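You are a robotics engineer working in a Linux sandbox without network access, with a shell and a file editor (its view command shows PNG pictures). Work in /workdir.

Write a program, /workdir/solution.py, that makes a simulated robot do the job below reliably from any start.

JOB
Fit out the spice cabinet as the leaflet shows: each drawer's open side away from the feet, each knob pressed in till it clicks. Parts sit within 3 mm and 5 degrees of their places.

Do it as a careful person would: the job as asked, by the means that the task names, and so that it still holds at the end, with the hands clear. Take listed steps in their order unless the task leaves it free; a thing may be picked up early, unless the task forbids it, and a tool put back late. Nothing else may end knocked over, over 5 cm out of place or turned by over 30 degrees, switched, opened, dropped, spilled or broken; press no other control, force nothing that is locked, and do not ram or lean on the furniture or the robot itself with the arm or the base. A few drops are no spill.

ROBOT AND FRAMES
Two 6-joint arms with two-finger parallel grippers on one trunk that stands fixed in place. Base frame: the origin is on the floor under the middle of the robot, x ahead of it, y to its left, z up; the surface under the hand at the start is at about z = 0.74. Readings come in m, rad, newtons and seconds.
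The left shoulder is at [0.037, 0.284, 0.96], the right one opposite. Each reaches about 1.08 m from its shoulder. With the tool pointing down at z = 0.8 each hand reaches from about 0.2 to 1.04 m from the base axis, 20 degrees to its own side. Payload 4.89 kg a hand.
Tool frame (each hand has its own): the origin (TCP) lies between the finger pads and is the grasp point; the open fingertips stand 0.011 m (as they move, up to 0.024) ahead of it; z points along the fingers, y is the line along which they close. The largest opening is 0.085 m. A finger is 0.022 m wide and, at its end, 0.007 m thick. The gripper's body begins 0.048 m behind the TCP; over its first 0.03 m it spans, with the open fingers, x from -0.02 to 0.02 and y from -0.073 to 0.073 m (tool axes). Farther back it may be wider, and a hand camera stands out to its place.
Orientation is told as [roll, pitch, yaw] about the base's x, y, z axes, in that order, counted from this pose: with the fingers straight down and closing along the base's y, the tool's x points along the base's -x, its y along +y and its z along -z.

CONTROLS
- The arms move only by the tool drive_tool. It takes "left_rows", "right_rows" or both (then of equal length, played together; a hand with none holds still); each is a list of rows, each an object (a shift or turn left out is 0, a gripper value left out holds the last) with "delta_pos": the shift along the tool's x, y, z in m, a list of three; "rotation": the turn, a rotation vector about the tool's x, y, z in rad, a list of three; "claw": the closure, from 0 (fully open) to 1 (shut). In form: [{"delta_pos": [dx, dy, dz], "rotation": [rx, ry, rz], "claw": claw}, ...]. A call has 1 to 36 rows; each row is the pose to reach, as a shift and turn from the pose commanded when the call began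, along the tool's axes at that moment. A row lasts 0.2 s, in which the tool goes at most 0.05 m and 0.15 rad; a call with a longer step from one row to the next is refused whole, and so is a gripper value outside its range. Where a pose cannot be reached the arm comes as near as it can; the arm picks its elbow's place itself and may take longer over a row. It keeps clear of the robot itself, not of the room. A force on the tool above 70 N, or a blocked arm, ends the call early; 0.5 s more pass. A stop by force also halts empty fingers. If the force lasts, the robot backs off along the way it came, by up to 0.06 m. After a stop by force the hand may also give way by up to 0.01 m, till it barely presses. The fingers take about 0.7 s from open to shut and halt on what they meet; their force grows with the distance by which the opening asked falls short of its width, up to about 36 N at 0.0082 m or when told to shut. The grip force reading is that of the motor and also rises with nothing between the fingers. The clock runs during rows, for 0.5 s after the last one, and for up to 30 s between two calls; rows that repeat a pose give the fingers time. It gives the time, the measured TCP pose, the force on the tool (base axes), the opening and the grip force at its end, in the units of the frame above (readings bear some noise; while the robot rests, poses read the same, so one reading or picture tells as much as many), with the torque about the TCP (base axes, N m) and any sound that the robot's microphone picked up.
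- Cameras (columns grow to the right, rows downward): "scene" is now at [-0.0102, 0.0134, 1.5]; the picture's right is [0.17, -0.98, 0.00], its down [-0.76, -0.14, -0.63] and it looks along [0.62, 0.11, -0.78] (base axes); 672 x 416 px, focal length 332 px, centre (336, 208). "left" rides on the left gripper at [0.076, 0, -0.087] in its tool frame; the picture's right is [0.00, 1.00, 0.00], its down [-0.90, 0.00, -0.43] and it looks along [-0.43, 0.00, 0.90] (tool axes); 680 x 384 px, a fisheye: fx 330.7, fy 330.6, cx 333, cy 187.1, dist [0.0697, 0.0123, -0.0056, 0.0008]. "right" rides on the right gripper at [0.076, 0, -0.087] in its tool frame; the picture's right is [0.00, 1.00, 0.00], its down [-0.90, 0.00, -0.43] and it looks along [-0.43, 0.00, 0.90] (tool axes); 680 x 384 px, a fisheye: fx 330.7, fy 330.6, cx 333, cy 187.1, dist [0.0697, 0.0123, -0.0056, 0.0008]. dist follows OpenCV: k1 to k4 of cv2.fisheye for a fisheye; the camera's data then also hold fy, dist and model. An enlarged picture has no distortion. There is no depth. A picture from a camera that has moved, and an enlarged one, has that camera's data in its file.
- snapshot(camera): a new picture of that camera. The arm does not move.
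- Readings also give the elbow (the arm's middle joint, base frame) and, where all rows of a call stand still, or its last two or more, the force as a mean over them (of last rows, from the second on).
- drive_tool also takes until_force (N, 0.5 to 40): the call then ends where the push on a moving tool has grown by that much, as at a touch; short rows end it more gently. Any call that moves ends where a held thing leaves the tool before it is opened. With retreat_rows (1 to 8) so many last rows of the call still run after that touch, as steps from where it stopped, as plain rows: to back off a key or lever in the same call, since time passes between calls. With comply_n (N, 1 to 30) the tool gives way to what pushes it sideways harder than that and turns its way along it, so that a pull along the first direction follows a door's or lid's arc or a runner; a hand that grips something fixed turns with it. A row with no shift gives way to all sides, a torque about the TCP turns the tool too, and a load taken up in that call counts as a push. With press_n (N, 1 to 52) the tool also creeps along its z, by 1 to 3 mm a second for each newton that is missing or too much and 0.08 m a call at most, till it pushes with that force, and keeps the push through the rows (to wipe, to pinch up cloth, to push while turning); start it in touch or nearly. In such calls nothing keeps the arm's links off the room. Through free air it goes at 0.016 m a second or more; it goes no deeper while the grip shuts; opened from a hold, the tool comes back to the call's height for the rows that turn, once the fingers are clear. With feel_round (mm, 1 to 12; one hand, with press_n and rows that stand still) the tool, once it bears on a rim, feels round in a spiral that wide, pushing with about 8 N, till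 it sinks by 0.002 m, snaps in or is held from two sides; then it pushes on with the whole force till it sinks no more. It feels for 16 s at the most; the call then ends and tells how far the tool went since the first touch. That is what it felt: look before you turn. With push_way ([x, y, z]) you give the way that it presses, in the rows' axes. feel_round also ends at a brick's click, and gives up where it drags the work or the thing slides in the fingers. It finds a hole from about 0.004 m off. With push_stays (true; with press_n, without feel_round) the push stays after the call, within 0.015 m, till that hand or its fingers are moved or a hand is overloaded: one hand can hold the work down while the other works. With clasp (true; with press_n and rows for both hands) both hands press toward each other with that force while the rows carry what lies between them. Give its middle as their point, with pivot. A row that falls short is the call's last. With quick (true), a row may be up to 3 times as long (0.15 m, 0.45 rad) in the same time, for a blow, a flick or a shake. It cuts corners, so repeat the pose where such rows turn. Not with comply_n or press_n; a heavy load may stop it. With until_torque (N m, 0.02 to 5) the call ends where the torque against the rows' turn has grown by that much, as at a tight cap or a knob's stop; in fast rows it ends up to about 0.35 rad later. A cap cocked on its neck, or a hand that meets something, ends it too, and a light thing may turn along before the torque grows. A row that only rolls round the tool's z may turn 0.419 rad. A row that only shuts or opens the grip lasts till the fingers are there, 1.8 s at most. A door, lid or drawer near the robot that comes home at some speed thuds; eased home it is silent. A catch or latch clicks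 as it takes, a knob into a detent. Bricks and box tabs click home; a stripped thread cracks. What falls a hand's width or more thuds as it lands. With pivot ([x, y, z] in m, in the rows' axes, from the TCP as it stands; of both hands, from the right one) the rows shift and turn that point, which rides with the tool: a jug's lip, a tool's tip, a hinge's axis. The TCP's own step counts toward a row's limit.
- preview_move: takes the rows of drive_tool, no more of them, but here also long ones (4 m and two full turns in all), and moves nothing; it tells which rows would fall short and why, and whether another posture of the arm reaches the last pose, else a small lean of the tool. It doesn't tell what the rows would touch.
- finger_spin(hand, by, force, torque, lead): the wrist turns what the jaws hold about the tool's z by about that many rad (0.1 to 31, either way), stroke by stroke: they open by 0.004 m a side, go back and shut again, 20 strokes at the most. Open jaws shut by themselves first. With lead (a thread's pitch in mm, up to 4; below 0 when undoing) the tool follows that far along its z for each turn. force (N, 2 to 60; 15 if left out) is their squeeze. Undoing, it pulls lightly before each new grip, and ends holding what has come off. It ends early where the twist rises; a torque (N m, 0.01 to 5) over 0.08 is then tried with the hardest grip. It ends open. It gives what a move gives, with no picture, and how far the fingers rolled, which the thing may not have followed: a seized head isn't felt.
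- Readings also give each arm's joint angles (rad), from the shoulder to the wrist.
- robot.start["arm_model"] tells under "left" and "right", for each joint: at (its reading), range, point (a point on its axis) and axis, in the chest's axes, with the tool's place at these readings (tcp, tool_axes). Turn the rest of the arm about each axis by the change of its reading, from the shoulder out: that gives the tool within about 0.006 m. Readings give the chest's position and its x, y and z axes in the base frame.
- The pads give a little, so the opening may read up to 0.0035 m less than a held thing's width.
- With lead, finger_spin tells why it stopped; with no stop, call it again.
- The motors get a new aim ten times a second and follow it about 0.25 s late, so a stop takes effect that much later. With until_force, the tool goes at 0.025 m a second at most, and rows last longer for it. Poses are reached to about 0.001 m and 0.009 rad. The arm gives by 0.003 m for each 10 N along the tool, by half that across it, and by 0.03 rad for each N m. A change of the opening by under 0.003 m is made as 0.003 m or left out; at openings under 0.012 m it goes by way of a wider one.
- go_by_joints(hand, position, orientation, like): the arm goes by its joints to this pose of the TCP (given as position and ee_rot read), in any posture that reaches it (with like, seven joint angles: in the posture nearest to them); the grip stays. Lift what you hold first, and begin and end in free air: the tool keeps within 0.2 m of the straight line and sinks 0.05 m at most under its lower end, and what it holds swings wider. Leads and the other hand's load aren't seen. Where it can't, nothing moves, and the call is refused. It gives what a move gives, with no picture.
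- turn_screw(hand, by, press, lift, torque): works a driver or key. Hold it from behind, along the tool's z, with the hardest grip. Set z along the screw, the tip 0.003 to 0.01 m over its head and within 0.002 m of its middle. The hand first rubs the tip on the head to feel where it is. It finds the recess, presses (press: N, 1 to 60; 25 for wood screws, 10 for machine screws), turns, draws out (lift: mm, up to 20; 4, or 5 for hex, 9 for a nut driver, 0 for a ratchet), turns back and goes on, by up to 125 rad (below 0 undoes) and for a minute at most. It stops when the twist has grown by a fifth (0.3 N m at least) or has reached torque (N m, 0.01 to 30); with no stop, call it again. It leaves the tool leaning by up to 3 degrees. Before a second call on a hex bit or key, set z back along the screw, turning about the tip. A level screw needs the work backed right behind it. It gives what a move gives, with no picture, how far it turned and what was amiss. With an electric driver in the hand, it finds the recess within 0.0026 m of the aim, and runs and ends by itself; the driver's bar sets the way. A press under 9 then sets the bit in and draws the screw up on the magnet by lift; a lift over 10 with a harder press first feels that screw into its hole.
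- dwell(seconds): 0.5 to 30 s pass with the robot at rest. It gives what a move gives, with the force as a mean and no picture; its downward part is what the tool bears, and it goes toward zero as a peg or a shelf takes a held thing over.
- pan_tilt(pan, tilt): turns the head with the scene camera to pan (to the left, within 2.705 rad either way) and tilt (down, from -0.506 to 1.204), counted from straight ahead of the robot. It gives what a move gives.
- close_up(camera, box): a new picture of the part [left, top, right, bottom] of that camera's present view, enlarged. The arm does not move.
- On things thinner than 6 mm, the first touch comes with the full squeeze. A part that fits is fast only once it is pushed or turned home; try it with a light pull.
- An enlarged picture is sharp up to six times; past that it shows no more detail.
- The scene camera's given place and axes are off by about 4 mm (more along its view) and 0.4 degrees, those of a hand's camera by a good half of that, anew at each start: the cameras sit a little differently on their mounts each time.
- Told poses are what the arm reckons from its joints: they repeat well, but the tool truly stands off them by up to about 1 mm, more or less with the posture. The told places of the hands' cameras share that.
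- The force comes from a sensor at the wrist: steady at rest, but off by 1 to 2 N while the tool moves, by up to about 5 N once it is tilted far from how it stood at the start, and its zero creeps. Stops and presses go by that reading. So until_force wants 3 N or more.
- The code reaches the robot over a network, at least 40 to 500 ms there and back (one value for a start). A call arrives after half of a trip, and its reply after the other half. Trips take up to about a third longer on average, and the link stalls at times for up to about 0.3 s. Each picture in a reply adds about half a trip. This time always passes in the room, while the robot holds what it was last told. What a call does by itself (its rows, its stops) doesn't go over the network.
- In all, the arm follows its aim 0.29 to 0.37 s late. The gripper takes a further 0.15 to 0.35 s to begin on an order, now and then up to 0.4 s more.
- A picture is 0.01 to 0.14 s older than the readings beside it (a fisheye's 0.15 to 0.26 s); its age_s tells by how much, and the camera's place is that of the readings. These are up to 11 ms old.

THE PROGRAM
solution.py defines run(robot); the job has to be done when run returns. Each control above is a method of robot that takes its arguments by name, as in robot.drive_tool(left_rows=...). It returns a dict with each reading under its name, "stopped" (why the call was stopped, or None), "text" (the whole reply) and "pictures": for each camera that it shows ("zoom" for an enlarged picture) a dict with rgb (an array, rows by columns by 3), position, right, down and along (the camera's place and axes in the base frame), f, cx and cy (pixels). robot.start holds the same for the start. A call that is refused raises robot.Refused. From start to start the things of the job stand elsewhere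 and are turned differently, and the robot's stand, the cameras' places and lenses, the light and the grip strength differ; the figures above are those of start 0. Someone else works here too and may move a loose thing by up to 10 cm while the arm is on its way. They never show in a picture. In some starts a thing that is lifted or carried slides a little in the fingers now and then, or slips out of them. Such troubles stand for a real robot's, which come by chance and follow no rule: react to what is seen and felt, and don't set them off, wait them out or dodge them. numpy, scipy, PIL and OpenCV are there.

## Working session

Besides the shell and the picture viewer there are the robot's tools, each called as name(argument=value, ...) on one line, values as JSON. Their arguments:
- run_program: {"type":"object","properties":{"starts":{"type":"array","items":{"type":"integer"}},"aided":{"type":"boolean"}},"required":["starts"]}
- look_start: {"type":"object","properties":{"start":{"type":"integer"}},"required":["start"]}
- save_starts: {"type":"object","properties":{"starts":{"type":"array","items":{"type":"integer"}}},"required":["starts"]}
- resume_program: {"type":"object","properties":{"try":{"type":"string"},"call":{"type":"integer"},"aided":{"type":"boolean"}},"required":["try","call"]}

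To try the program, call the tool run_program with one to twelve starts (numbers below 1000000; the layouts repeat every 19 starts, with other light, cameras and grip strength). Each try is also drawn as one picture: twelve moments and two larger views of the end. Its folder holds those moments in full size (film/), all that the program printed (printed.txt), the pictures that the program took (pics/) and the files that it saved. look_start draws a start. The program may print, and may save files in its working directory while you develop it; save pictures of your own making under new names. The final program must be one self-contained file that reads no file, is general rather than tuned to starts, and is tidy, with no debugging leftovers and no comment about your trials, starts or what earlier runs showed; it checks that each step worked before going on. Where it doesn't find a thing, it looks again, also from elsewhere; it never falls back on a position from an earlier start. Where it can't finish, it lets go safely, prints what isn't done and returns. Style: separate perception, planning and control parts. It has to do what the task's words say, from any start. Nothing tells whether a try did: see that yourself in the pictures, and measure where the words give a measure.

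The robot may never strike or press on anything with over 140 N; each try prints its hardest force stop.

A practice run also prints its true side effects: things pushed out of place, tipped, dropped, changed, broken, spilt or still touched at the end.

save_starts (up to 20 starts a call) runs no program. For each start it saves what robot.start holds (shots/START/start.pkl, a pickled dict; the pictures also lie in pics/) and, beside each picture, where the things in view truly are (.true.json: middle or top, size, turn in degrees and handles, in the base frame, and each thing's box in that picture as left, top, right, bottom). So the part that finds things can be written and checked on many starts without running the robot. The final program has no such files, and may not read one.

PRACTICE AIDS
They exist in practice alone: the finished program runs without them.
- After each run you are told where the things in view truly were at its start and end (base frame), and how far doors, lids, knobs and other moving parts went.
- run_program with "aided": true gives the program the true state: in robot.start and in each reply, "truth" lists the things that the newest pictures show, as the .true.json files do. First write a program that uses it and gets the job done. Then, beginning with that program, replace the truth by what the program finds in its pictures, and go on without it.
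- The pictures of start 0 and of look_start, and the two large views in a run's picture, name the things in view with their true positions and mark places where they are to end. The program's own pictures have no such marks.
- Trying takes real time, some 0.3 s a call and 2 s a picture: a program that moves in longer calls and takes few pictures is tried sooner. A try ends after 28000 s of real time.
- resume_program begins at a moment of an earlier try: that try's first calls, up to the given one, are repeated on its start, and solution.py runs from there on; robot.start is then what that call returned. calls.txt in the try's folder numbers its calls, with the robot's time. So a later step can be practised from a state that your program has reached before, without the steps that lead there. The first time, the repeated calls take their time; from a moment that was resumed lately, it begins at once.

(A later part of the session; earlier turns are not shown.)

```bash
cd /workdir && cat src/g_control.py src/h_job.py
```

```text
# ======================================================================================
# Control
# ======================================================================================

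class Mishap(Exception):
    """A step did not work out."""


class Arm:
    """One arm with its hand and camera; its poses are shifted to agree with the other arm's."""

    ROWS = 18
    STEP, STEP_ANGLE = 1.15 * MM, 0.009
    RUBBING = np.diff([(across, along) for along, sweep in (
        (0, (0, 1, 2, 1, 0, -1, -2)), (1, range(-2, 3)), (0, (2,)), (-1, range(2, -3, -1)), (-2, range(-2, 4)),
        (0, (3,)), (2, range(3, -4, -1))) for across in sweep], axis=0)

    def __init__(self, robot, hand):
        self.robot, self.hand = robot, hand
        self.linkage = Linkage(hand, robot.start)
        self.mount = Mount()
        self.offset = np.eye(4)
        self.reply = robot.start

    @property
    def tool(self):
        axes = Rotation.from_euler("xyz", self.reply[self.hand + "_ee_rot"]).as_matrix() @ POINTING_DOWN[:3, :3]
        return self.offset @ pose(self.reply[self.hand + "_position"], axes)

    @property
    def gap(self):
        return self.reply[self.hand + "_finger_gap"]

    @property
    def force(self):
        return np.array(self.reply.get(self.hand + "_mean force", self.reply[self.hand + "_ft_force"]))

    def drive(self, tools, gap=None, **options):
        """Play one row for each pose; return whether the arm got through without a stop."""
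        for first in range(0, len(tools), self.ROWS):
            rows, previous = [], np.eye(4)
            for step in inverse(self.tool) @ np.array(tools[first:first + self.ROWS]):
                far, wide = difference(previous, step)
                count = int(max(far / 0.048, wide / 0.145)) + 1
                between = inverse(previous) @ step
                for share in np.arange(1, count + 1) / count:
                    row = previous @ pose(share * between[:3, 3]) @ turn(*share * rotation_vector(between))
                    rows.append({"delta_pos": row[:3, 3].tolist(), "rotation": rotation_vector(row).tolist()})
                previous = step
            if gap is not None:
                rows[0]["claw"] = float(np.interp(gap, (0, 0.009, 0.0343, 0.0593, FULL_OPENING), (1, 0.9, 0.6, 0.3, 0)))
            self.reply = self.robot.drive_tool(**{self.hand + "_rows": rows[:36]}, **options)
            if self.reply["stopped"]:
                return False
        return True

    def travel(self, goal, things, load=None, gap=None):
        """Go to a pose by a clear way."""
        route = plan_route(self.linkage, self.tool, goal, self.gap if gap is None else gap, things, load)
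        if route is None:
            raise Mishap(f"the {self.hand} arm has no clear way")
        if not self.drive(route, gap):
            raise Mishap(f"the {self.hand} arm was stopped: {self.reply['stopped']}")
        far, wide = difference(self.tool, goal)
        if far > 6 * MM or wide > 3 * DEG:
            raise Mishap(f"the {self.hand} arm fell short")

    def nudge(self, offset=(0, 0, 0), twist=(0, 0, 0)):
        """Move a little from the pose last commanded, and stand still long enough to feel the force."""
        return self.drive([nudged(self.tool, np.r_[offset, twist])] * 3)

    def settle(self, goal, point=(0, 0, 0)):
        """Bring a point of the tool's frame as near to its place at a pose as the arm's steps allow."""
        for _ in range(4):
            twist = rotation_vector(goal @ inverse(self.tool))
            twist[np.abs(twist) < 0.6 * self.STEP_ANGLE] = 0
            offset = apply(goal, point) - apply(nudged(self.tool, np.r_[0, 0, 0, twist]), point)
            offset[np.abs(offset) < 0.57 * self.STEP] = 0
            if not (twist.any() or offset.any()) or not self.nudge(offset, twist):
                break

    def glide(self, goal, force=None):
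        """Go straight to a pose, slowly and only till a touch if a force is given; return whether it got there."""
        if force is None:
            return self.drive(self.linkage.line(self.tool, goal, 0.015))
        return self.drive(self.linkage.line(self.tool, goal, 4 * MM), until_force=force)

    def set_gap(self, gap):
        self.drive([self.tool], gap)

    def feel_in(self, depth, axes):
        """Lower a held part by a length, rubbing it along two axes where it bears on a rim; say if it went in."""
        self.nudge()
        unloaded, rubs, lowered, leaning = self.force, iter(self.RUBBING), 0.0, False
        while True:
            push = self.force - unloaded
            bearing = push[2] > 1.5 + 0.4 * np.hypot(*push[:2])
            if bearing and leaning:
                rub = next(rubs, None)
                if rub is None:
                    return False
                steps = rub @ axes
            elif lowered >= depth and not bearing:
                return True
            else:
                steps = np.r_[np.sign(push[:2]) * (np.abs(push[:2]) > 3), -1]
                lowered += self.STEP
            leaning = bearing
            if not self.nudge(steps * self.STEP):
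                return False

    def picture(self, target, width):
        """An enlarged picture that shows a field of the given width round a point."""
        lens = self.robot.start["pictures"][self.hand]
        local = apply(inverse(self.tool @ CAMERA_ON_TOOL), target)
        aside = np.arctan2(np.hypot(*local[:2]), local[2])
        centre = (lens["cx"], lens["cy"]) + unit(local[:2]) * lens["f"] * aside * (1 + lens["dist"][0] * aside ** 2)
        half = np.clip(lens["f"] * np.arctan(width / 2 / np.linalg.norm(local)), 45, 185)
        size = np.array(lens["rgb"].shape[1::-1])
        centre = np.clip(centre, half, size - half)
        reply = self.robot.close_up(camera=self.hand, box=[int(round(v)) for v in (*centre - half, *centre + half)])
        view = View(reply["pictures"]["zoom"], self.mount, inverse(self.offset) @ self.tool, self.gap)
        view.correction = self.offset
        return view

    def look(self, target, distance, width, things, toward=UP, spin=None):
        """Go where the camera sees a point from a distance, and take a picture."""
        goal = plan_look(self.linkage, self.tool, target, distance, things, toward, spin)
        if goal is None:
            raise Mishap(f"the {self.hand} camera can't get there")
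        self.travel(goal, things, gap=FULL_OPENING)
        return self.picture(target, width)

    @property
    def body(self):
        """The hand as a thing that may hide others."""
        return Thing(None, self.tool, np.r_[finger_boxes(self.gap), [box((-62, 100), (-45, 45), (-300, -78))]])

    @property
    def rest(self):
        return shift(0.36, 0.58 * self.linkage.mirror[1, 1], 1.12) @ POINTING_DOWN


class Head:
    """The scene camera."""

    def __init__(self, robot):
        self.robot, self.mount = robot, Mount()
        self.view = View(robot.start["pictures"]["scene"], self.mount)

    def face(self, target):
        sight = target - self.view.eye
        self.robot.pan_tilt(pan=float(np.arctan2(sight[1], sight[0])),
                            tilt=float(min(1.2, np.arctan2(-sight[2], np.hypot(*sight[:2])))))
        self.view = View(self.robot.snapshot(camera="scene")["pictures"]["scene"], self.mount)
        return self.view

    def picture(self, target, width):
        """An enlarged picture that shows a field of the given width round a point."""
        centre, depth = self.view.project(target)
        half = self.view.size / 2 * np.clip(self.view.focal * width / depth / self.view.size[0], 1 / 6, 1)
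        centre = np.clip(centre, half, self.view.size - half)
        reply = self.robot.close_up(camera="scene", box=[int(round(v)) for v in (*centre - half, *centre + half)])
        return View(reply["pictures"]["zoom"], self.mount)


# ======================================================================================
# The job
# ======================================================================================

class Job:
    """Looks over the table, then fits the parts one by one and checks each."""

    TRIES = 8
    HOVER = 12 * MM

    def __init__(self, robot):
        self.arms = {hand: Arm(robot, hand) for hand in HANDS}
        self.head = Head(robot)
        self.scene = None
        self.unseen = [Thing(MAT, shift(0.6, 0, 0.85), np.array([box((-400, 400), (-700, 700), (-110, 0))]))]

    # ---- Getting about ----

    def obstacles(self, but=None):
        return self.unseen + (self.scene.things(but) if self.scene else [])

    def park(self, arm):
        if difference(arm.tool, arm.rest)[0] > 0.02:
            arm.travel(arm.rest, self.obstacles())

    def use(self, arm):
        """The arm, once the other one is out of its way."""
        for other in self.arms.values():
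            if other is not arm:
                self.park(other)
        return arm

    def arms_for(self, point):
        """Both arms, the one on the point's side of the carcass first."""
        hands = HANDS if point[1] > self.scene.carcass.frame[1, 3] else HANDS[::-1]
        return [self.arms[hand] for hand in hands]

    def look(self, arm, target, distance, width, toward=UP, spin=None):
        return self.use(arm).look(target, distance, width, self.obstacles(), toward, spin)

    # ---- Looking ----

    def get_bearings(self):
        """Find the carcass and the things round it, and bring all three cameras into agreement on it."""
        for arm in self.arms.values():
            arm.glide(shift(z=max(0, 1.1 - arm.tool[2, 3])) @ arm.tool)
            self.park(arm)
        for x, y in ((0.6, 0), (0.6, 0.3), (0.6, -0.3), (0.85, 0)):
            self.head.face(np.array([x, y, MAT_LEVEL]))
            rough = find_carcass(self.head.picture(np.array([x, y, MAT_LEVEL]), 1.4))
            if rough is not None:
                break
        else:
            raise Mishap("the carcass is not in sight")
        self.scene = Scene(rough)
        self.head.face(rough[:3, 3])
        self.scene.fixtures = find_fixtures(self.scene.carcass, self.head.picture(rough[:3, 3] + [0.05, 0, 0], 1.05), [])
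        seen_at = np.array([self.calibrate(arm, rough) for arm in self.arms.values()])
        carcass = pose(seen_at[:, :3, 3].mean(0)) @ turn(z=np.angle(np.exp(1j * np.array(
            [heading(frame) for frame in seen_at])).sum()))
        self.scene.carcass.frame = carcass
        for arm, frame in zip(self.arms.values(), seen_at):
            arm.offset = pose(carcass[:3, 3] - frame[:3, 3])
            self.park(arm)
        near, wide = self.head.picture(carcass[:3, 3], 0.4), self.head.picture(carcass[:3, 3] + [0.05, 0, 0], 1.05)
        calibrate([near, wide], carcass, spreads(0.1, 0.02), spreads(5, 0.4))
        learn_grey(wide, carcass)
        views = self.overviews([(-0.09, 0.29), (0.19, 0.29), (0.2, 0.04), (-0.16, 0.04),
                                (-0.17, -0.1), (0.15, -0.29), (-0.12, -0.36)])
        self.scene.fixtures = find_fixtures(self.scene.carcass, wide, views) or self.scene.fixtures
        self.scene.update(views)
        self.scene.add_holders()
        self.unseen = []

    def calibrate(self, arm, rough):
        """Learn how an arm's camera sits from views of the carcass; return the carcass's pose as it sees it."""
        side, views = arm.linkage.mirror[1, 1], []
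        for spin, lean, distance in ((-90, 0.45, 0.3), (0, 0.45, 0.34), (90, 0.45, 0.3), (150, 0, 0.24), (90, 0, 0.42)):
            toward = apply(turn(z=side * spin * DEG) @ turn(y=-lean), UP)
            views.append(self.look(arm, rough[:3, 3], distance, max(0.33, 1.1 * distance), toward, side * spin * DEG))
        frame = fit(CARCASS, rough, views[:1], spreads((10, 10, 2), (0.2, 0.2, 1)))
        frame = calibrate(views, pose(frame[:3, 3]) @ turn(z=heading(frame)), spreads(10, (0.05, 0.05, 2)), spreads(3, 0.25))
        learn_grey(views[-1], frame)
        if support(CARCASS, frame, views) < 0.5:
            raise Mishap(f"the {arm.hand} camera does not make out the carcass")
        return frame

    def overviews(self, spots, toward=UP):
        """Pictures from high over some spots of the table, given from the carcass's middle."""
        views = []
        for x, y in spots:
            target = apply(self.scene.carcass.frame, (x, y, -CARCASS_DEPTH))
            try:
                views.append(self.look(self.arms_for(target)[0], target, 0.42, 0.5, toward))
            except Mishap as mishap:
                print(mishap)
        return views

    def search(self):
        """Look over the whole table again, from other places than before."""
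        lean = unit(np.r_[RANDOM.uniform(-0.3, 0.3, 2), 1])
        spots = np.array([(-0.15, 0.36), (0.17, 0.36), (0.17, 0.08), (-0.2, 0.08),
                          (-0.2, -0.08), (0.17, -0.08), (0.17, -0.36), (-0.15, -0.36)])
        self.scene.update(self.overviews(spots + RANDOM.uniform(-0.04, 0.04, 2), lean))

    def examine(self, arm, part):
        """Look at a loose part from two sides; return what is truly there, or None."""
        across = part.frame[:3, 0] if abs(part.frame[2, 0]) < 0.7 else part.frame[:3, 1]
        across, size, views = unit(across * [1, 1, 0]), part.shape.radius, []
        for lean in (0.5, 0.85):
            views += [self.look(arm, part.middle, 0.17 + size, 0.12 + 2 * size, unit(UP + side * lean * across))
                      for side in (1, -1)]
            self.scene.update(views, part.middle)
            found = [thing for thing in self.scene.loose if thing.shape.colour == part.shape.colour
                     and np.linalg.norm(thing.middle - part.middle) < 0.5 * size + 5 * MM]
            if not found:
                return None
            thing = min(found, key=lambda thing: np.linalg.norm(thing.middle - part.middle))
            if self.scene.refine(thing, views):
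                break
        return thing

    # ---- Choosing ----

    def plan(self, part, seat):
        """The arm and the transfer that bring a part straight to its seat, or None."""
        for arm in self.arms_for(part.middle):
            transfer = plan_fitting(arm.linkage, part, seat, self.obstacles(part))
            if transfer is not None:
                return arm, transfer
        return None

    def choose(self, shape, seat):
        """The loose part of a shape that looks easiest to fit, or None."""
        def effort(part):
            plan = self.plan(part, seat) if part.shape is shape else None
            return (8 if plan is None else plan[1].cost) + 15 * (1 - part.belief) + 5 * part.mishaps

        kinds = SHELVES if shape in SHELVES else (shape,)
        return min((part for part in self.scene.loose if part.shape in kinds), key=effort, default=None)

    # ---- Handling ----

    def take(self, arm, part, transfer):
        """Grip a loose part and lift it; return it as a thing in the tool's frame."""
        shape, others = part.shape, self.scene.screens(part)
        self.use(arm).travel(part.frame @ transfer.grip @ shift(z=-RUN_UP), self.obstacles(), gap=transfer.opening)
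        views = [arm.picture(part.middle, 0.03 + 2.4 * shape.radius)]
        part.frame = fit(shape, part.frame, views, spreads((1, 1, 0.5), 0.7), others)
        if plausibility(part, views, others) < 0.6:
            raise Mishap(f"the {shape.name} is no longer where it was")
        grasp = part.frame @ transfer.grip
        arm.glide(grasp, force=8)
        if difference(arm.tool, grasp)[0] > 3 * MM:
            arm.glide(grasp @ shift(z=-RUN_UP))
            raise Mishap(f"the fingers met something on their way to the {shape.name}")
        arm.settle(grasp)
        off = inverse(arm.tool) @ grasp
        arm.set_gap(0)
        if not -5 * MM < arm.gap - transfer.width < 3 * MM:
            arm.set_gap(transfer.opening)
            arm.glide(grasp @ shift(z=-RUN_UP))
            raise Mishap(f"the fingers did not get hold of the {shape.name}")
        self.scene.loose.remove(part)
        load = Thing(shape, shift(off[0, 3], 0, off[2, 3]) @ turn(y=rotation_vector(off)[1]) @ inverse(transfer.grip))
        if not arm.glide(shift(z=30 * MM) @ arm.tool):
            raise Mishap(f"the {shape.name} did not come up: {arm.reply['stopped']}")
        return load

    def measure(self, arm, load, anchor):
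        """Find where a load sits in the hand; return the correction that a thing near it gives for the hand's pose."""
        part, screens = Thing(load.shape, arm.tool @ load.frame), self.scene.screens(anchor)
        near = arm.picture(part.middle - self.HOVER * UP, 0.1 + 2 * load.shape.radius)
        far = self.head.picture(part.middle - self.HOVER * UP, 0.15 + 2 * load.shape.radius)
        correction = align(near, anchor, screens + [part])
        align(far, anchor, screens + [part, arm.body])
        tool = correction @ arm.tool
        far.screens = [arm.body]
        part = in_hand(Thing(load.shape, tool @ load.frame), [near, far], tool, self.scene.screens())
        if part.belief < 0.35:
            raise Mishap(f"the {load.shape.name} is not seen in the hand")
        load.frame = inverse(tool) @ part.frame
        return correction

    def insert(self, arm, load, transfer, anchor):
        """Bring a held part over its seat, feel it in, lower it and let it go."""
        shape = load.shape
        foot = apply(transfer.goal, shape.corners)[:, 2].min()
        depth = anchor.frame[2, 3] - foot
        nose = apply(inverse(transfer.goal), np.r_[transfer.goal[:2, 3], foot])
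        axes = self.scene.carcass.frame[:3, :2].T[::-1 if shape is PARTITION else 1]

        def tool_at(height):
            return inverse(correction) @ shift(z=height) @ transfer.goal @ inverse(load.frame)

        correction = np.eye(4)
        for _ in range(3):
            for _ in range(3):
                arm.travel(tool_at(depth + self.HOVER), self.obstacles(), load)
                correction = self.measure(arm, load, anchor)
                far, wide = difference(arm.tool, tool_at(depth + self.HOVER))
                if far < 3 * MM and wide < 2 * DEG:
                    break
            arm.glide(tool_at(depth + 2 * MM))
            arm.settle(tool_at(depth + 2 * MM), apply(load.frame, nose))
            if arm.feel_in(2 * MM + min(6 * MM, 0.45 * depth), axes):
                wanted = tool_at(transfer.release or -3 * MM)[2, 3]
                arm.glide(shift(z=wanted - arm.tool[2, 3]) @ arm.tool, force=10)
                if arm.tool[2, 3] - tool_at(transfer.release)[2, 3] < 3 * MM:
                    return self.let_go(arm, transfer)
            arm.glide(shift(z=tool_at(depth + self.HOVER)[2, 3] - arm.tool[2, 3]) @ arm.tool)
        raise Mishap(f"the {shape.name} does not go in")

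    def let_go(self, arm, transfer):
        arm.set_gap(transfer.opening)
        arm.glide(arm.tool @ shift(z=-RUN_UP))

    def put_down(self, arm, load, transfer):
        """Set a held part down on the mat."""
        arm.travel(shift(z=25 * MM) @ transfer.goal @ inverse(load.frame), self.obstacles(), load)
        part = Thing(load.shape, arm.tool @ load.frame)
        view = arm.picture(part.middle, 0.03 + 2.4 * load.shape.radius)
        load.frame = inverse(arm.tool) @ in_hand(part, [view], arm.tool, []).frame
        goal = transfer.goal @ inverse(load.frame)
        arm.glide(shift(z=8 * MM) @ goal)
        arm.glide(shift(z=transfer.release or -2 * MM) @ goal, force=4)
        self.scene.loose.append(Thing(load.shape, arm.tool @ load.frame))
        self.let_go(arm, transfer)

    def press(self, arm, part, proud):
        """Push a part home with the shut fingers; return how far its top then stands over where it should."""
        top = np.r_[part.frame[:2, 3], apply(part.frame, part.shape.corners)[:, 2].max()]
        things = self.obstacles(part) + [Thing(part.shape, shift(z=proud) @ part.frame)]
        tool = plan_press(arm.linkage, arm.tool, top, self.obstacles(part))
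        arm.travel(shift(z=proud + 10 * MM) @ tool, things, gap=0)
        arm.glide(shift(z=-12 * MM) @ tool, force=35 if part.shape is KNOB else 12)
        height = arm.tool[2, 3] - tool[2, 3]
        arm.glide(shift(z=RUN_UP) @ arm.tool)
        return height

    def inspect(self, arm, shape, seat):
        """The part as it is seen in its seat, or None."""
        top = np.r_[seat[:2, 3], apply(seat, shape.corners)[:, 2].max()]
        views = [self.look(arm, top, 0.2, 0.3)]
        part = Thing(shape, fit(shape, seat, views, spreads((1, 1, 0.5), (0.2, 0.2, 0.5)), self.scene.screens()))
        return part if plausibility(part, views, self.scene.screens()) > 0.6 else None

    def fill(self, shape, seat, anchor):
        """Fit a part of a shape at a seat; return whether it is there."""
        for _ in range(self.TRIES):
            part = self.choose(shape, seat)
            if part is None:
                self.search()
                continue
            part.mishaps += 1
            part = self.examine(self.arms_for(part.middle)[0], part)
            if part is None or part.shape is not shape:
                continue
            plan = self.plan(part, seat)
            if plan is None:
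                for arm in self.arms_for(part.middle):
                    transfer = plan_staging(arm.linkage, part, seat, self.scene)
                    if transfer is not None:
                        self.put_down(arm, self.take(arm, part, transfer), transfer)
                        break
                continue
            arm, transfer = plan
            self.insert(arm, self.take(arm, part, transfer), transfer, anchor)
            self.press(arm, Thing(shape, seat), transfer.release + 3 * MM)
            part = self.inspect(arm, shape, seat)
            if part is not None:
                self.scene.fitted.append(part)
                return True
        return False

    def fitted_at(self, shape, seat):
        return next((thing for thing in self.scene.fitted if thing.shape is shape
                     and np.linalg.norm(thing.frame[:3, 3] - seat[:3, 3]) < 0.01), None)

    def assemble(self):
        carcass = self.scene.carcass
        for shape, place in SHELF_PLACES + PARTITION_PLACES + DRAWER_PLACES:
            if not self.fitted_at(shape, carcass.frame @ place) and not self.fill(shape, carcass.frame @ place, carcass):
                return
        drawers = [thing for thing in self.scene.fitted if thing.shape in DRAWERS]
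        for drawer in drawers[1:] + drawers[:1]:
            if not self.fitted_at(KNOB, drawer.frame) and not self.fill(KNOB, drawer.frame, drawer):
                return
        for arm in self.arms.values():
            self.park(arm)

    def run(self):
        self.get_bearings()
        self.assemble()


def run(robot):
    Job(robot).run()
```

```bash
cd /workdir && cat dbg.py res.sh build.sh lg.py off.py t_plan.py; ls runs shots
```

```text
# ---------------- development tracing ----------------
import pickle, time, traceback, os
LOG=[]; OUT=open('trace.txt','w'); TRUTH={}; T0=time.process_time(); NCALL=[0]; VERBOSE=True
def say(*a):
    print('[%d]'%NCALL[0],*a,file=OUT,flush=True)
def mm(v,n=1): return str(np.round(np.asarray(v)*1000,n).tolist()).replace(' ','')
def dpose(a,b,shape=None):
    p=(a[:3,3]-b[:3,3]) if shape is None else apply(a,shape.middle)-apply(b,shape.middle)
    return mm(p)+str(np.round(rotation_vector(a@inverse(b))/DEG,1).tolist()).replace(' ','')
class Spy:
    def __init__(s,robot): s.robot=robot; s.start=robot.start; s.Refused=robot.Refused; s.truth=robot.start.get('truth',[]); s.last=None
    def __getattr__(s,n):
        f=getattr(s.robot,n)
        def call(**k):
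            r=f(**k); NCALL[0]+=1
            if n=='close_up': s.last=r['pictures']['zoom']; s.truth=r.get('truth',[])
            extra=[l for l in r['text'].split('\n') if any(w in l.lower() for w in ('click','thud','sound','heard','slid','left the'))]
            if (r.get('stopped') and 'as much as was asked' not in r['stopped']) or extra: say('   !',n,(r.get('stopped') or '')[:200].split('the force on the tool changed')[0],extra,[ (k_,v) for k_,v in r.items() if 'sound' in k_])
            return r
        return call
def wrap(cls,name,before=None,after=None):
    f=getattr(cls,name) if not isinstance(cls,dict) else cls[name]
    def g(*a,**k):
        c=before(*a,**k) if before else None
        try: r=f(*a,**k)
        except Mishap as e:
            if not getattr(e,'said',0): say('MISHAP in',name,e); e.said=1
            raise
        if after: after(r,c,*a,**k)
        return r
    if isinstance(cls,dict): cls[name]=g
    else: setattr(cls,name,g)
JOB=[None]; SPY=[None]
def near_truth(t):
    c=[x for x in SPY[0].truth if np.linalg.norm(np.array(x['centre'])-t.middle)<0.02]
    if not c: return ''
    x=min(c,key=lambda x:np.linalg.norm(np.array(x['centre'])-t.middle))
    return ' ~%s e%s tilt%s dyaw%.1f'%(x['name'][:12],mm(t.middle-x['centre']),x['tilt'],(heading(t.frame)/DEG-x['yaw']-90+180)%360-180)
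def tdesc(t): return 'None' if t is None else '%s %s tilt%.1f b%.2f'%(t.shape.name,mm(t.middle,0),tilt(t.frame)/DEG,t.belief)+near_truth(t)
def keep(v,c,owner,*a,**k):
    v.pic=SPY[0].last; v.n=NCALL[0]; v.hand=getattr(owner,'hand','scene')
def snapshot_things(things): return [(t.shape.name if t.shape else None,t.frame.copy(),t.boxes) for t in things]
def vdump(v): return dict(pic=dict(v.pic,rgb=cv2.imencode('.jpg',v.rgb,[1,96])[1]),tool=v.tool,gap=v.gap,correction=v.correction,mount=vars(v.mount).copy(),hand=v.hand,n=v.n,screens=snapshot_things(v.screens))
def record(tag,views,things,**k):
    LOG.append(dict(tag=tag,n=NCALL[0],views=[vdump(v) for v in views],things=snapshot_things(things),scene=scene_dump(),**k))
def scene_dump():
    S=JOB[0].scene
    return dict(carcass=S.carcass.frame.copy(),fixtures=snapshot_things(S.fixtures),loose=snapshot_things(S.loose),fitted=snapshot_things(S.fitted))
G=globals()
wrap(Arm,'picture',after=keep); wrap(Head,'picture',after=keep)
wrap(Scene,'update',before=lambda s,v,near=None:(list(s.loose),time.process_time(),record('update',v,[],near=near)),after=lambda r,c,s,v,near=None:(say(' update %.0fs'%(time.process_time()-c[1]),*['\n      gone '+tdesc(t) for t in c[0] if t not in s.loose],*['\n      new '+tdesc(t) for t in s.loose if t not in c[0]]),record('updated',v,s.loose) if len(v)>4 else 0))
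wrap(Scene,'refine',after=lambda r,c,s,t,v:(say(' refine',r,tdesc(t),*([[None if h is None else round(float(h),2) for h in hollowness(t,v,s.screens(t))]] if t.shape in DRAWERS else [])),record('refine',v,[t])))
wrap(G,'align',after=lambda r,c,v,a,th:say('   align',v.hand,dpose(r@a.frame,a.frame),'sup%.2f'%support(a.shape,a.frame,[v],th),'n',len(EdgeProbe(v,a.shape,a.frame,MM,th).points)))
wrap(G,'in_hand',after=lambda r,c,p,v,tool,th:(say('   in_hand',dpose(inverse(tool)@r.frame,inverse(tool)@p.frame,p.shape),tdesc(r),['%.2f'%support(r.shape,r.frame,[x],th) for x in v]),record('in_hand',v,[r],prior=p.frame,tool=tool)))
wrap(Job,'take',before=lambda s,a,p,t:(say(' take',a.hand,'c%.1f w%.0f pick%.0f(cam%+.1f) place%.0f rel%.1f'%(t.cost,t.width*1000,180-tilt(p.frame@t.grip)/DEG,(p.frame@t.grip)[2,0],180-tilt(t.goal@t.grip)/DEG,t.release*1000)),p.frame.copy())[1],
     after=lambda r,c,s,a,p,t:say('   taken gap%.1f'%(a.gap*1000),'refit',dpose(p.frame,c,p.shape),'off',dpose(r.frame,inverse(t.grip),p.shape)))
wrap(Job,'fill',before=lambda s,sh,seat,an:say('FILL',sh.name,mm(seat[:3,3]),'cpu%.0f'%(time.process_time()-T0)),after=lambda r,c,*a:(say(' filled',r),save_state()))
wrap(Job,'press',after=lambda r,c,*a:say('   pressed',mm(r)))
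wrap(Job,'inspect',after=lambda r,c,s,a,sh,seat:say('   inspect',tdesc(r),dpose(r.frame,seat) if r else ''))
wrap(Job,'put_down',after=lambda r,c,s,*a:say('   put down',tdesc(s.scene.loose[-1])))
for n in ('examine','insert','search'): wrap(Job,n)
wrap(Job,'get_bearings',after=lambda r,c,s:(say('bearings',mm(s.scene.carcass.frame[:3,3]),[mm(a.offset[:3,3]) for a in s.arms.values()],[t.shape.name for t in s.scene.fixtures]),save_state()))
STEPS=[None]
def nudged_(r,c,a,offset=(0,0,0),twist=(0,0,0)):
    if STEPS[0] is not None:
        if not STEPS[0]: STEPS.append(a.force); STEPS[0].append('')
        else: STEPS[0].append('%s>%s'%(''.join('%+d'%round(x/a.STEP) for x in offset).replace('+0','.'),','.join('%.1f'%x for x in a.force-STEPS[-1])))
wrap(Arm,'nudge',after=nudged_)
wrap(Arm,'feel_in',before=lambda *a:STEPS.__setitem__(0,[]),after=lambda r,c,a,*k:(say('   feel',r,len(STEPS[0]),' '.join(STEPS[0][2:])),STEPS.__setitem__(0,None)))
wrap(Arm,'glide',after=lambda r,c,a,goal,force=None:say('   glide f%s left'%force,mm(a.tool[:3,3]-goal[:3,3]),'F',np.round(a.force,1)) if force and (not r or force>8) else 0)
def save_state():
    J=JOB[0]
    pickle.dump(dict(scene=scene_dump(),arms={h:(a.offset,vars(a.mount)) for h,a in J.arms.items()},head=(vars(J.head.mount),J.head.view.told),start=dict({k:v for k,v in SPY[0].start.items() if k!='truth'},pictures={c:dict(p,rgb=p['rgb'].shape) for c,p in SPY[0].start['pictures'].items()})),open('state%d.pkl'%NCALL[0],'wb'))
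def run(robot):
    SPY[0]=Spy(robot)
    try:
        if 'STATE' in G: return resume(robot)
        JOB[0]=Job(SPY[0]); main(JOB[0])
    except Exception:
        say(traceback.format_exc()); print(traceback.format_exc()[-600:])
    finally:
        say('END cpu%.0f'%(time.process_time()-T0)); pickle.dump(LOG,open('log.pkl','wb'))
def main(job): job.run()
def resume(robot):
    import base64
    d=pickle.loads(base64.b64decode(STATE)); NCALL[0]=d['n']
    st=dict(d['start']); st.update({k:v for k,v in robot.start.items() if k!='pictures'})
    st['pictures']={c:dict(p,rgb=np.zeros(getattr(p['rgb'],'shape',p['rgb']),np.uint8)) for c,p in d['start']['pictures'].items()}
    SPY[0].start=st; J=JOB[0]=Job(SPY[0]); J.unseen=[]
    names={s.name:s for s in list(KIT)+[CARCASS,MAT,RACK,LEAFLET]}; names['holder']=HOLDERS[PARTITION]
    S=J.scene=Scene(d['scene']['carcass'])
    for k in ('fixtures','loose','fitted'): setattr(S,k,[Thing(names[n],f,b) for n,f,b in d['scene'][k]])
    for h,a in J.arms.items(): a.offset=d['arms'][h][0]; vars(a.mount).update(d['arms'][h][1])
    vars(J.head.mount).update(d['head'][0]); J.head.view.told=d['head'][1]
    resumed(J)
def resumed(job): job.assemble()
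#!/bin/bash
# res.sh run n [extra.py]
cd /workdir; ./build.sh ${3:-x0.py}
python - <<PY >> solution.py
import pickle,base64
d=pickle.load(open('runs/$1/state$2.pkl','rb')); d['n']=$2
for p in d['start']['pictures'].values(): p['rgb']=getattr(p['rgb'],'shape',p['rgb'])
print('STATE=%r'%base64.b64encode(pickle.dumps(d)))
PY
#!/bin/bash
cd /workdir; cat src/[a-z]_*.py > core.py; cp core.py solution.py
if [ -n "$1" ]; then cat dbg.py $1 >> solution.py; fi
from core import *
import pickle,time,sys
from mont import mont
NAMES={s.name:s for s in list(KIT)+[CARCASS,MAT,RACK,LEAFLET]}; NAMES['holder']=HOLDERS[PARTITION]; NAMES[None]=None
PAL=np.array([(0,0,0),(0,0,200),(0,160,220),(255,80,0),(255,255,255),(120,120,120),(60,0,60)],np.uint8)
def things_of(l): return [Thing(NAMES[n],f,b) for n,f,b in l]
def view_of(d):
    m=Mount(); vars(m).update(d['mount'])
    v=View(dict(d['pic'],rgb=cv2.imdecode(d['pic']['rgb'],1)),m,d['tool'],d['gap']); v.correction=d['correction']; v.screens=things_of(d['screens']); v.hand=d['hand']; v.n=d['n']
    return v
def scene_of(d):
    S=Scene(d['carcass']); S.fixtures=things_of(d['fixtures']); S.loose=things_of(d['loose']); S.fitted=things_of(d['fitted']); return S
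def log(run): return pickle.load(open(f'runs/{run}/log.pkl','rb'))
def entry(run,tag,n):
    e=[e for e in log(run) if e['tag']==tag and e['n']==n][0]
    return [view_of(v) for v in e['views']],things_of(e['things']),scene_of(e['scene']),e
def draw(v,things,img=None,col=(0,255,0)):
    img=v.rgb[:,:,::-1].copy() if img is None else img
    for t in things:
        if not len(t.shape.edges) and t.shape is not KNOB: continue
        p=apply(t.frame,t.shape.outline(apply(inverse(t.frame),v.eye))[0])
        px,d=v.project(p)
        for x,y in px[v.inside(px)&~v.hidden(p)]: img[int(y+.5),int(x+.5)]=col; img[min(int(y+1.5),len(img)-1),int(x+.5)]=col
    return img
def mm(v,n=1): return str(np.round(np.asarray(v)*1000,n).tolist()).replace(' ','')
if __name__=='__main__':
    tiles=[]
    for spec in sys.argv[2:]:
        tag,n=spec.split(':'); V,T,S,e=entry(sys.argv[1],tag,int(n))
        for v in V:
            im=draw(v,T if T else S.loose+S.fitted); h,w=im.shape[:2]
            tiles.append(cv2.copyMakeBorder(im,0,max(0,680-h),0,max(0,680-w),0)[:680,:680])
    k=min(len(tiles),2 if len(tiles)<=4 else 3 if len(tiles)<=6 else 4)
    cv2.imwrite('tmp/v.png',mont(tiles,k,min(1,1360/680/k)))
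from core import *
import pickle,time,glob,os
from mont import mont
STARTS=[1,2,3,4,5,6,7,9,10,12,14,16,0]
PAL=np.array([(0,0,0),(0,0,200),(0,160,220),(255,80,0),(255,255,255),(120,120,120),(60,0,60)],np.uint8)
def load(i):
    d=pickle.load(open(f'runs/01{1 if i else 0}_start{i}/log.pkl','rb'))
    M={h:Mount() for h in ('left','right','scene')}
    V=[]
    for l in d['log']:
        v=View(l['pic'],M[l['hand']],l['tool'],l['gap']); v.tag=l['tag']; v.hand=l['hand']; V.append(v)
    sh=np.array([t for t in d['truth'] if t['name']=='one-groove shelf'][0]['centre']); C0=np.array([sh[0]-0.045,sh[1]+0.275,0.825])
    f=f'tmp/cal{i}.pkl'; C=None
    if os.path.exists(f):
        c=pickle.load(open(f,'rb')); C=c['C']
        for h in M: M[h].error,M[h].grey,_,M[h].level=c[h]
        for v in V: v.correction=c[v.hand][2]
    return V,M,d['truth'],C0,C,d['start']
def draw(v,things,img=None,col=(0,255,0)):
    img=v.rgb[:,:,::-1].copy() if img is None else img
    for t in things:
        p=apply(t.frame,t.shape.outline(apply(inverse(t.frame),v.eye))[0])
        px,d=v.project(p)
        for x,y in px[v.inside(px)&~v.hidden(p)]: img[int(y+.5),int(x+.5)]=col; img[min(int(y+1.5),len(img)-1),int(x+.5)]=col
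    return img
def scene_of(i,C):
    S=Scene(C); S.fixtures=[Thing({'mat':MAT,'leaflet':LEAFLET,'rack':RACK}[n],f) for n,f in pickle.load(open(f'tmp/fix{i}.pkl','rb'))]
    return S
def compare(S,tr,O):
    out=[]; left=list(S.loose)
    for x in tr:
        key=x['name'].replace('spice ','').replace('peg ','')
        c=np.array(x['centre'])
        cand=[t for t in left if np.linalg.norm(t.middle-c)<0.02]
        if not cand: out.append(f'MISSING {key} {c} tilt {x["tilt"]}'); continue
        t=min(cand,key=lambda t:np.linalg.norm(t.middle-c)); left.remove(t)
        e=(t.middle-c)*1000; o=S.screens(t); vs=[v for v in O if share_seen(t,v,o)>0.3]
        dy=(heading(t.frame)/DEG-x['yaw'])%180-90; tl=tilt(t.frame)/DEG
        if t.shape is not KNOB and 'drawer' not in key: tl=min(tl,180-tl)
        p=plausibility(t,vs,o) if vs else 0
        if key!=t.shape.name or np.abs(e).max()>2.6 or abs(tl-x['tilt'])>(8 if t.shape is KNOB else 3) or (x['tilt']==0 and t.shape is not KNOB and abs(dy)>2) or p<0.72:
            out.append(f'{key}->{t.shape.name} e{np.round(e,1)} tilt {tl:.0f}/{x["tilt"]} dyaw {dy:.0f} p{p:.2f}')
    for t in left:
        o=S.screens(t); out.append(f'extra {t.shape.name} {np.round(t.middle,3)} tilt {tilt(t.frame)/DEG:.0f} p{plausibility(t,O,o):.2f}')
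    return out
from off import *
import sys
NAMES={s.name:s for s in KIT}
for s in KIT: print(s.name,[(round(g.width*1000,1),len(g.frames)) for g in GRIPS[s]])
def desc(t,part):
    a=part.frame@t.grip; b=t.goal@t.grip
    return 'c%.1f w%.0f pick%.0f(cam%+.1f) place%.0f rel%.1f'%(t.cost,t.width*1000,180-tilt(a)/DEG,a[2,0],180-tilt(b)/DEG,t.release*1000)
for i in ([int(a) for a in sys.argv[1:]] or STARTS):
    V,M,tr,C0,C,st=load(i)
    S=scene_of(i,C); S.loose=[Thing(NAMES[n],f) for n,f in pickle.load(open(f'tmp/loose{i}.pkl','rb'))]
    for t in S.loose:
        if t.shape is KNOB and 60*DEG<tilt(t.frame)<120*DEG:
            h=S.ground(t.middle,0.001)[0]; t.frame=rested(KNOB,t.frame[None],h,1)[0]
    L={h:Linkage(h,st) for h in HANDS}
    print('start',i)
    for shape,place in SHELF_PLACES+PARTITION_PLACES+DRAWER_PLACES+[(KNOB,p) for _,p in DRAWER_PLACES[1:]+DRAWER_PLACES[:1]]:
        t0=time.time(); seat=C@place; opts=[]
        for part in S.loose:
            if part.shape is shape:
                for h in sorted(HANDS,key=lambda h:(h=='left')!=(part.middle[1]>C[1,3])):
                    t=plan_fitting(L[h],part,seat,S.things(part))
                    if t: opts.append((t.cost,h,part,t)); break
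        if not opts:
            ps=[p for p in S.loose if p.shape is shape]
            if not ps: print('  ',shape.name,'none'); S.fitted.append(Thing(shape,seat)); continue
            part=ps[0]; h='left' if part.middle[1]>C[1,3] else 'right'
            t=plan_staging(L[h],part,seat,S); print('  ',shape.name,'STAGE',np.round(part.middle,3),'tilt %.0f'%(tilt(part.frame)/DEG),t and desc(t,part),'%.1fs'%(time.time()-t0))
        else:
            _,h,part,t=min(opts,key=lambda o:o[0])
            if t.cost>3 or len(sys.argv)==2: print('  ',shape.name,h,'tilt %.0f'%(tilt(part.frame)/DEG),desc(t,part),'%.1fs'%(time.time()-t0))
        S.loose.remove(part); S.fitted.append(Thing(shape,seat))
runs:
002_start1
003_start0
004_start0
005_start0
006_start10
006_start18
006_start2
006_start4
006_start6
006_start9
007_start0
008_start0
009_start0
010_start0
011_start1
011_start10
011_start12
011_start14
011_start16
011_start2
011_start3
011_start4
011_start5
011_start6
011_start7
011_start9
012_start1
013_start1
014_start1

shots:
0
1
10
11
12
13
14
15
16
17
18
2
3
4
5
6
7
8
9
```

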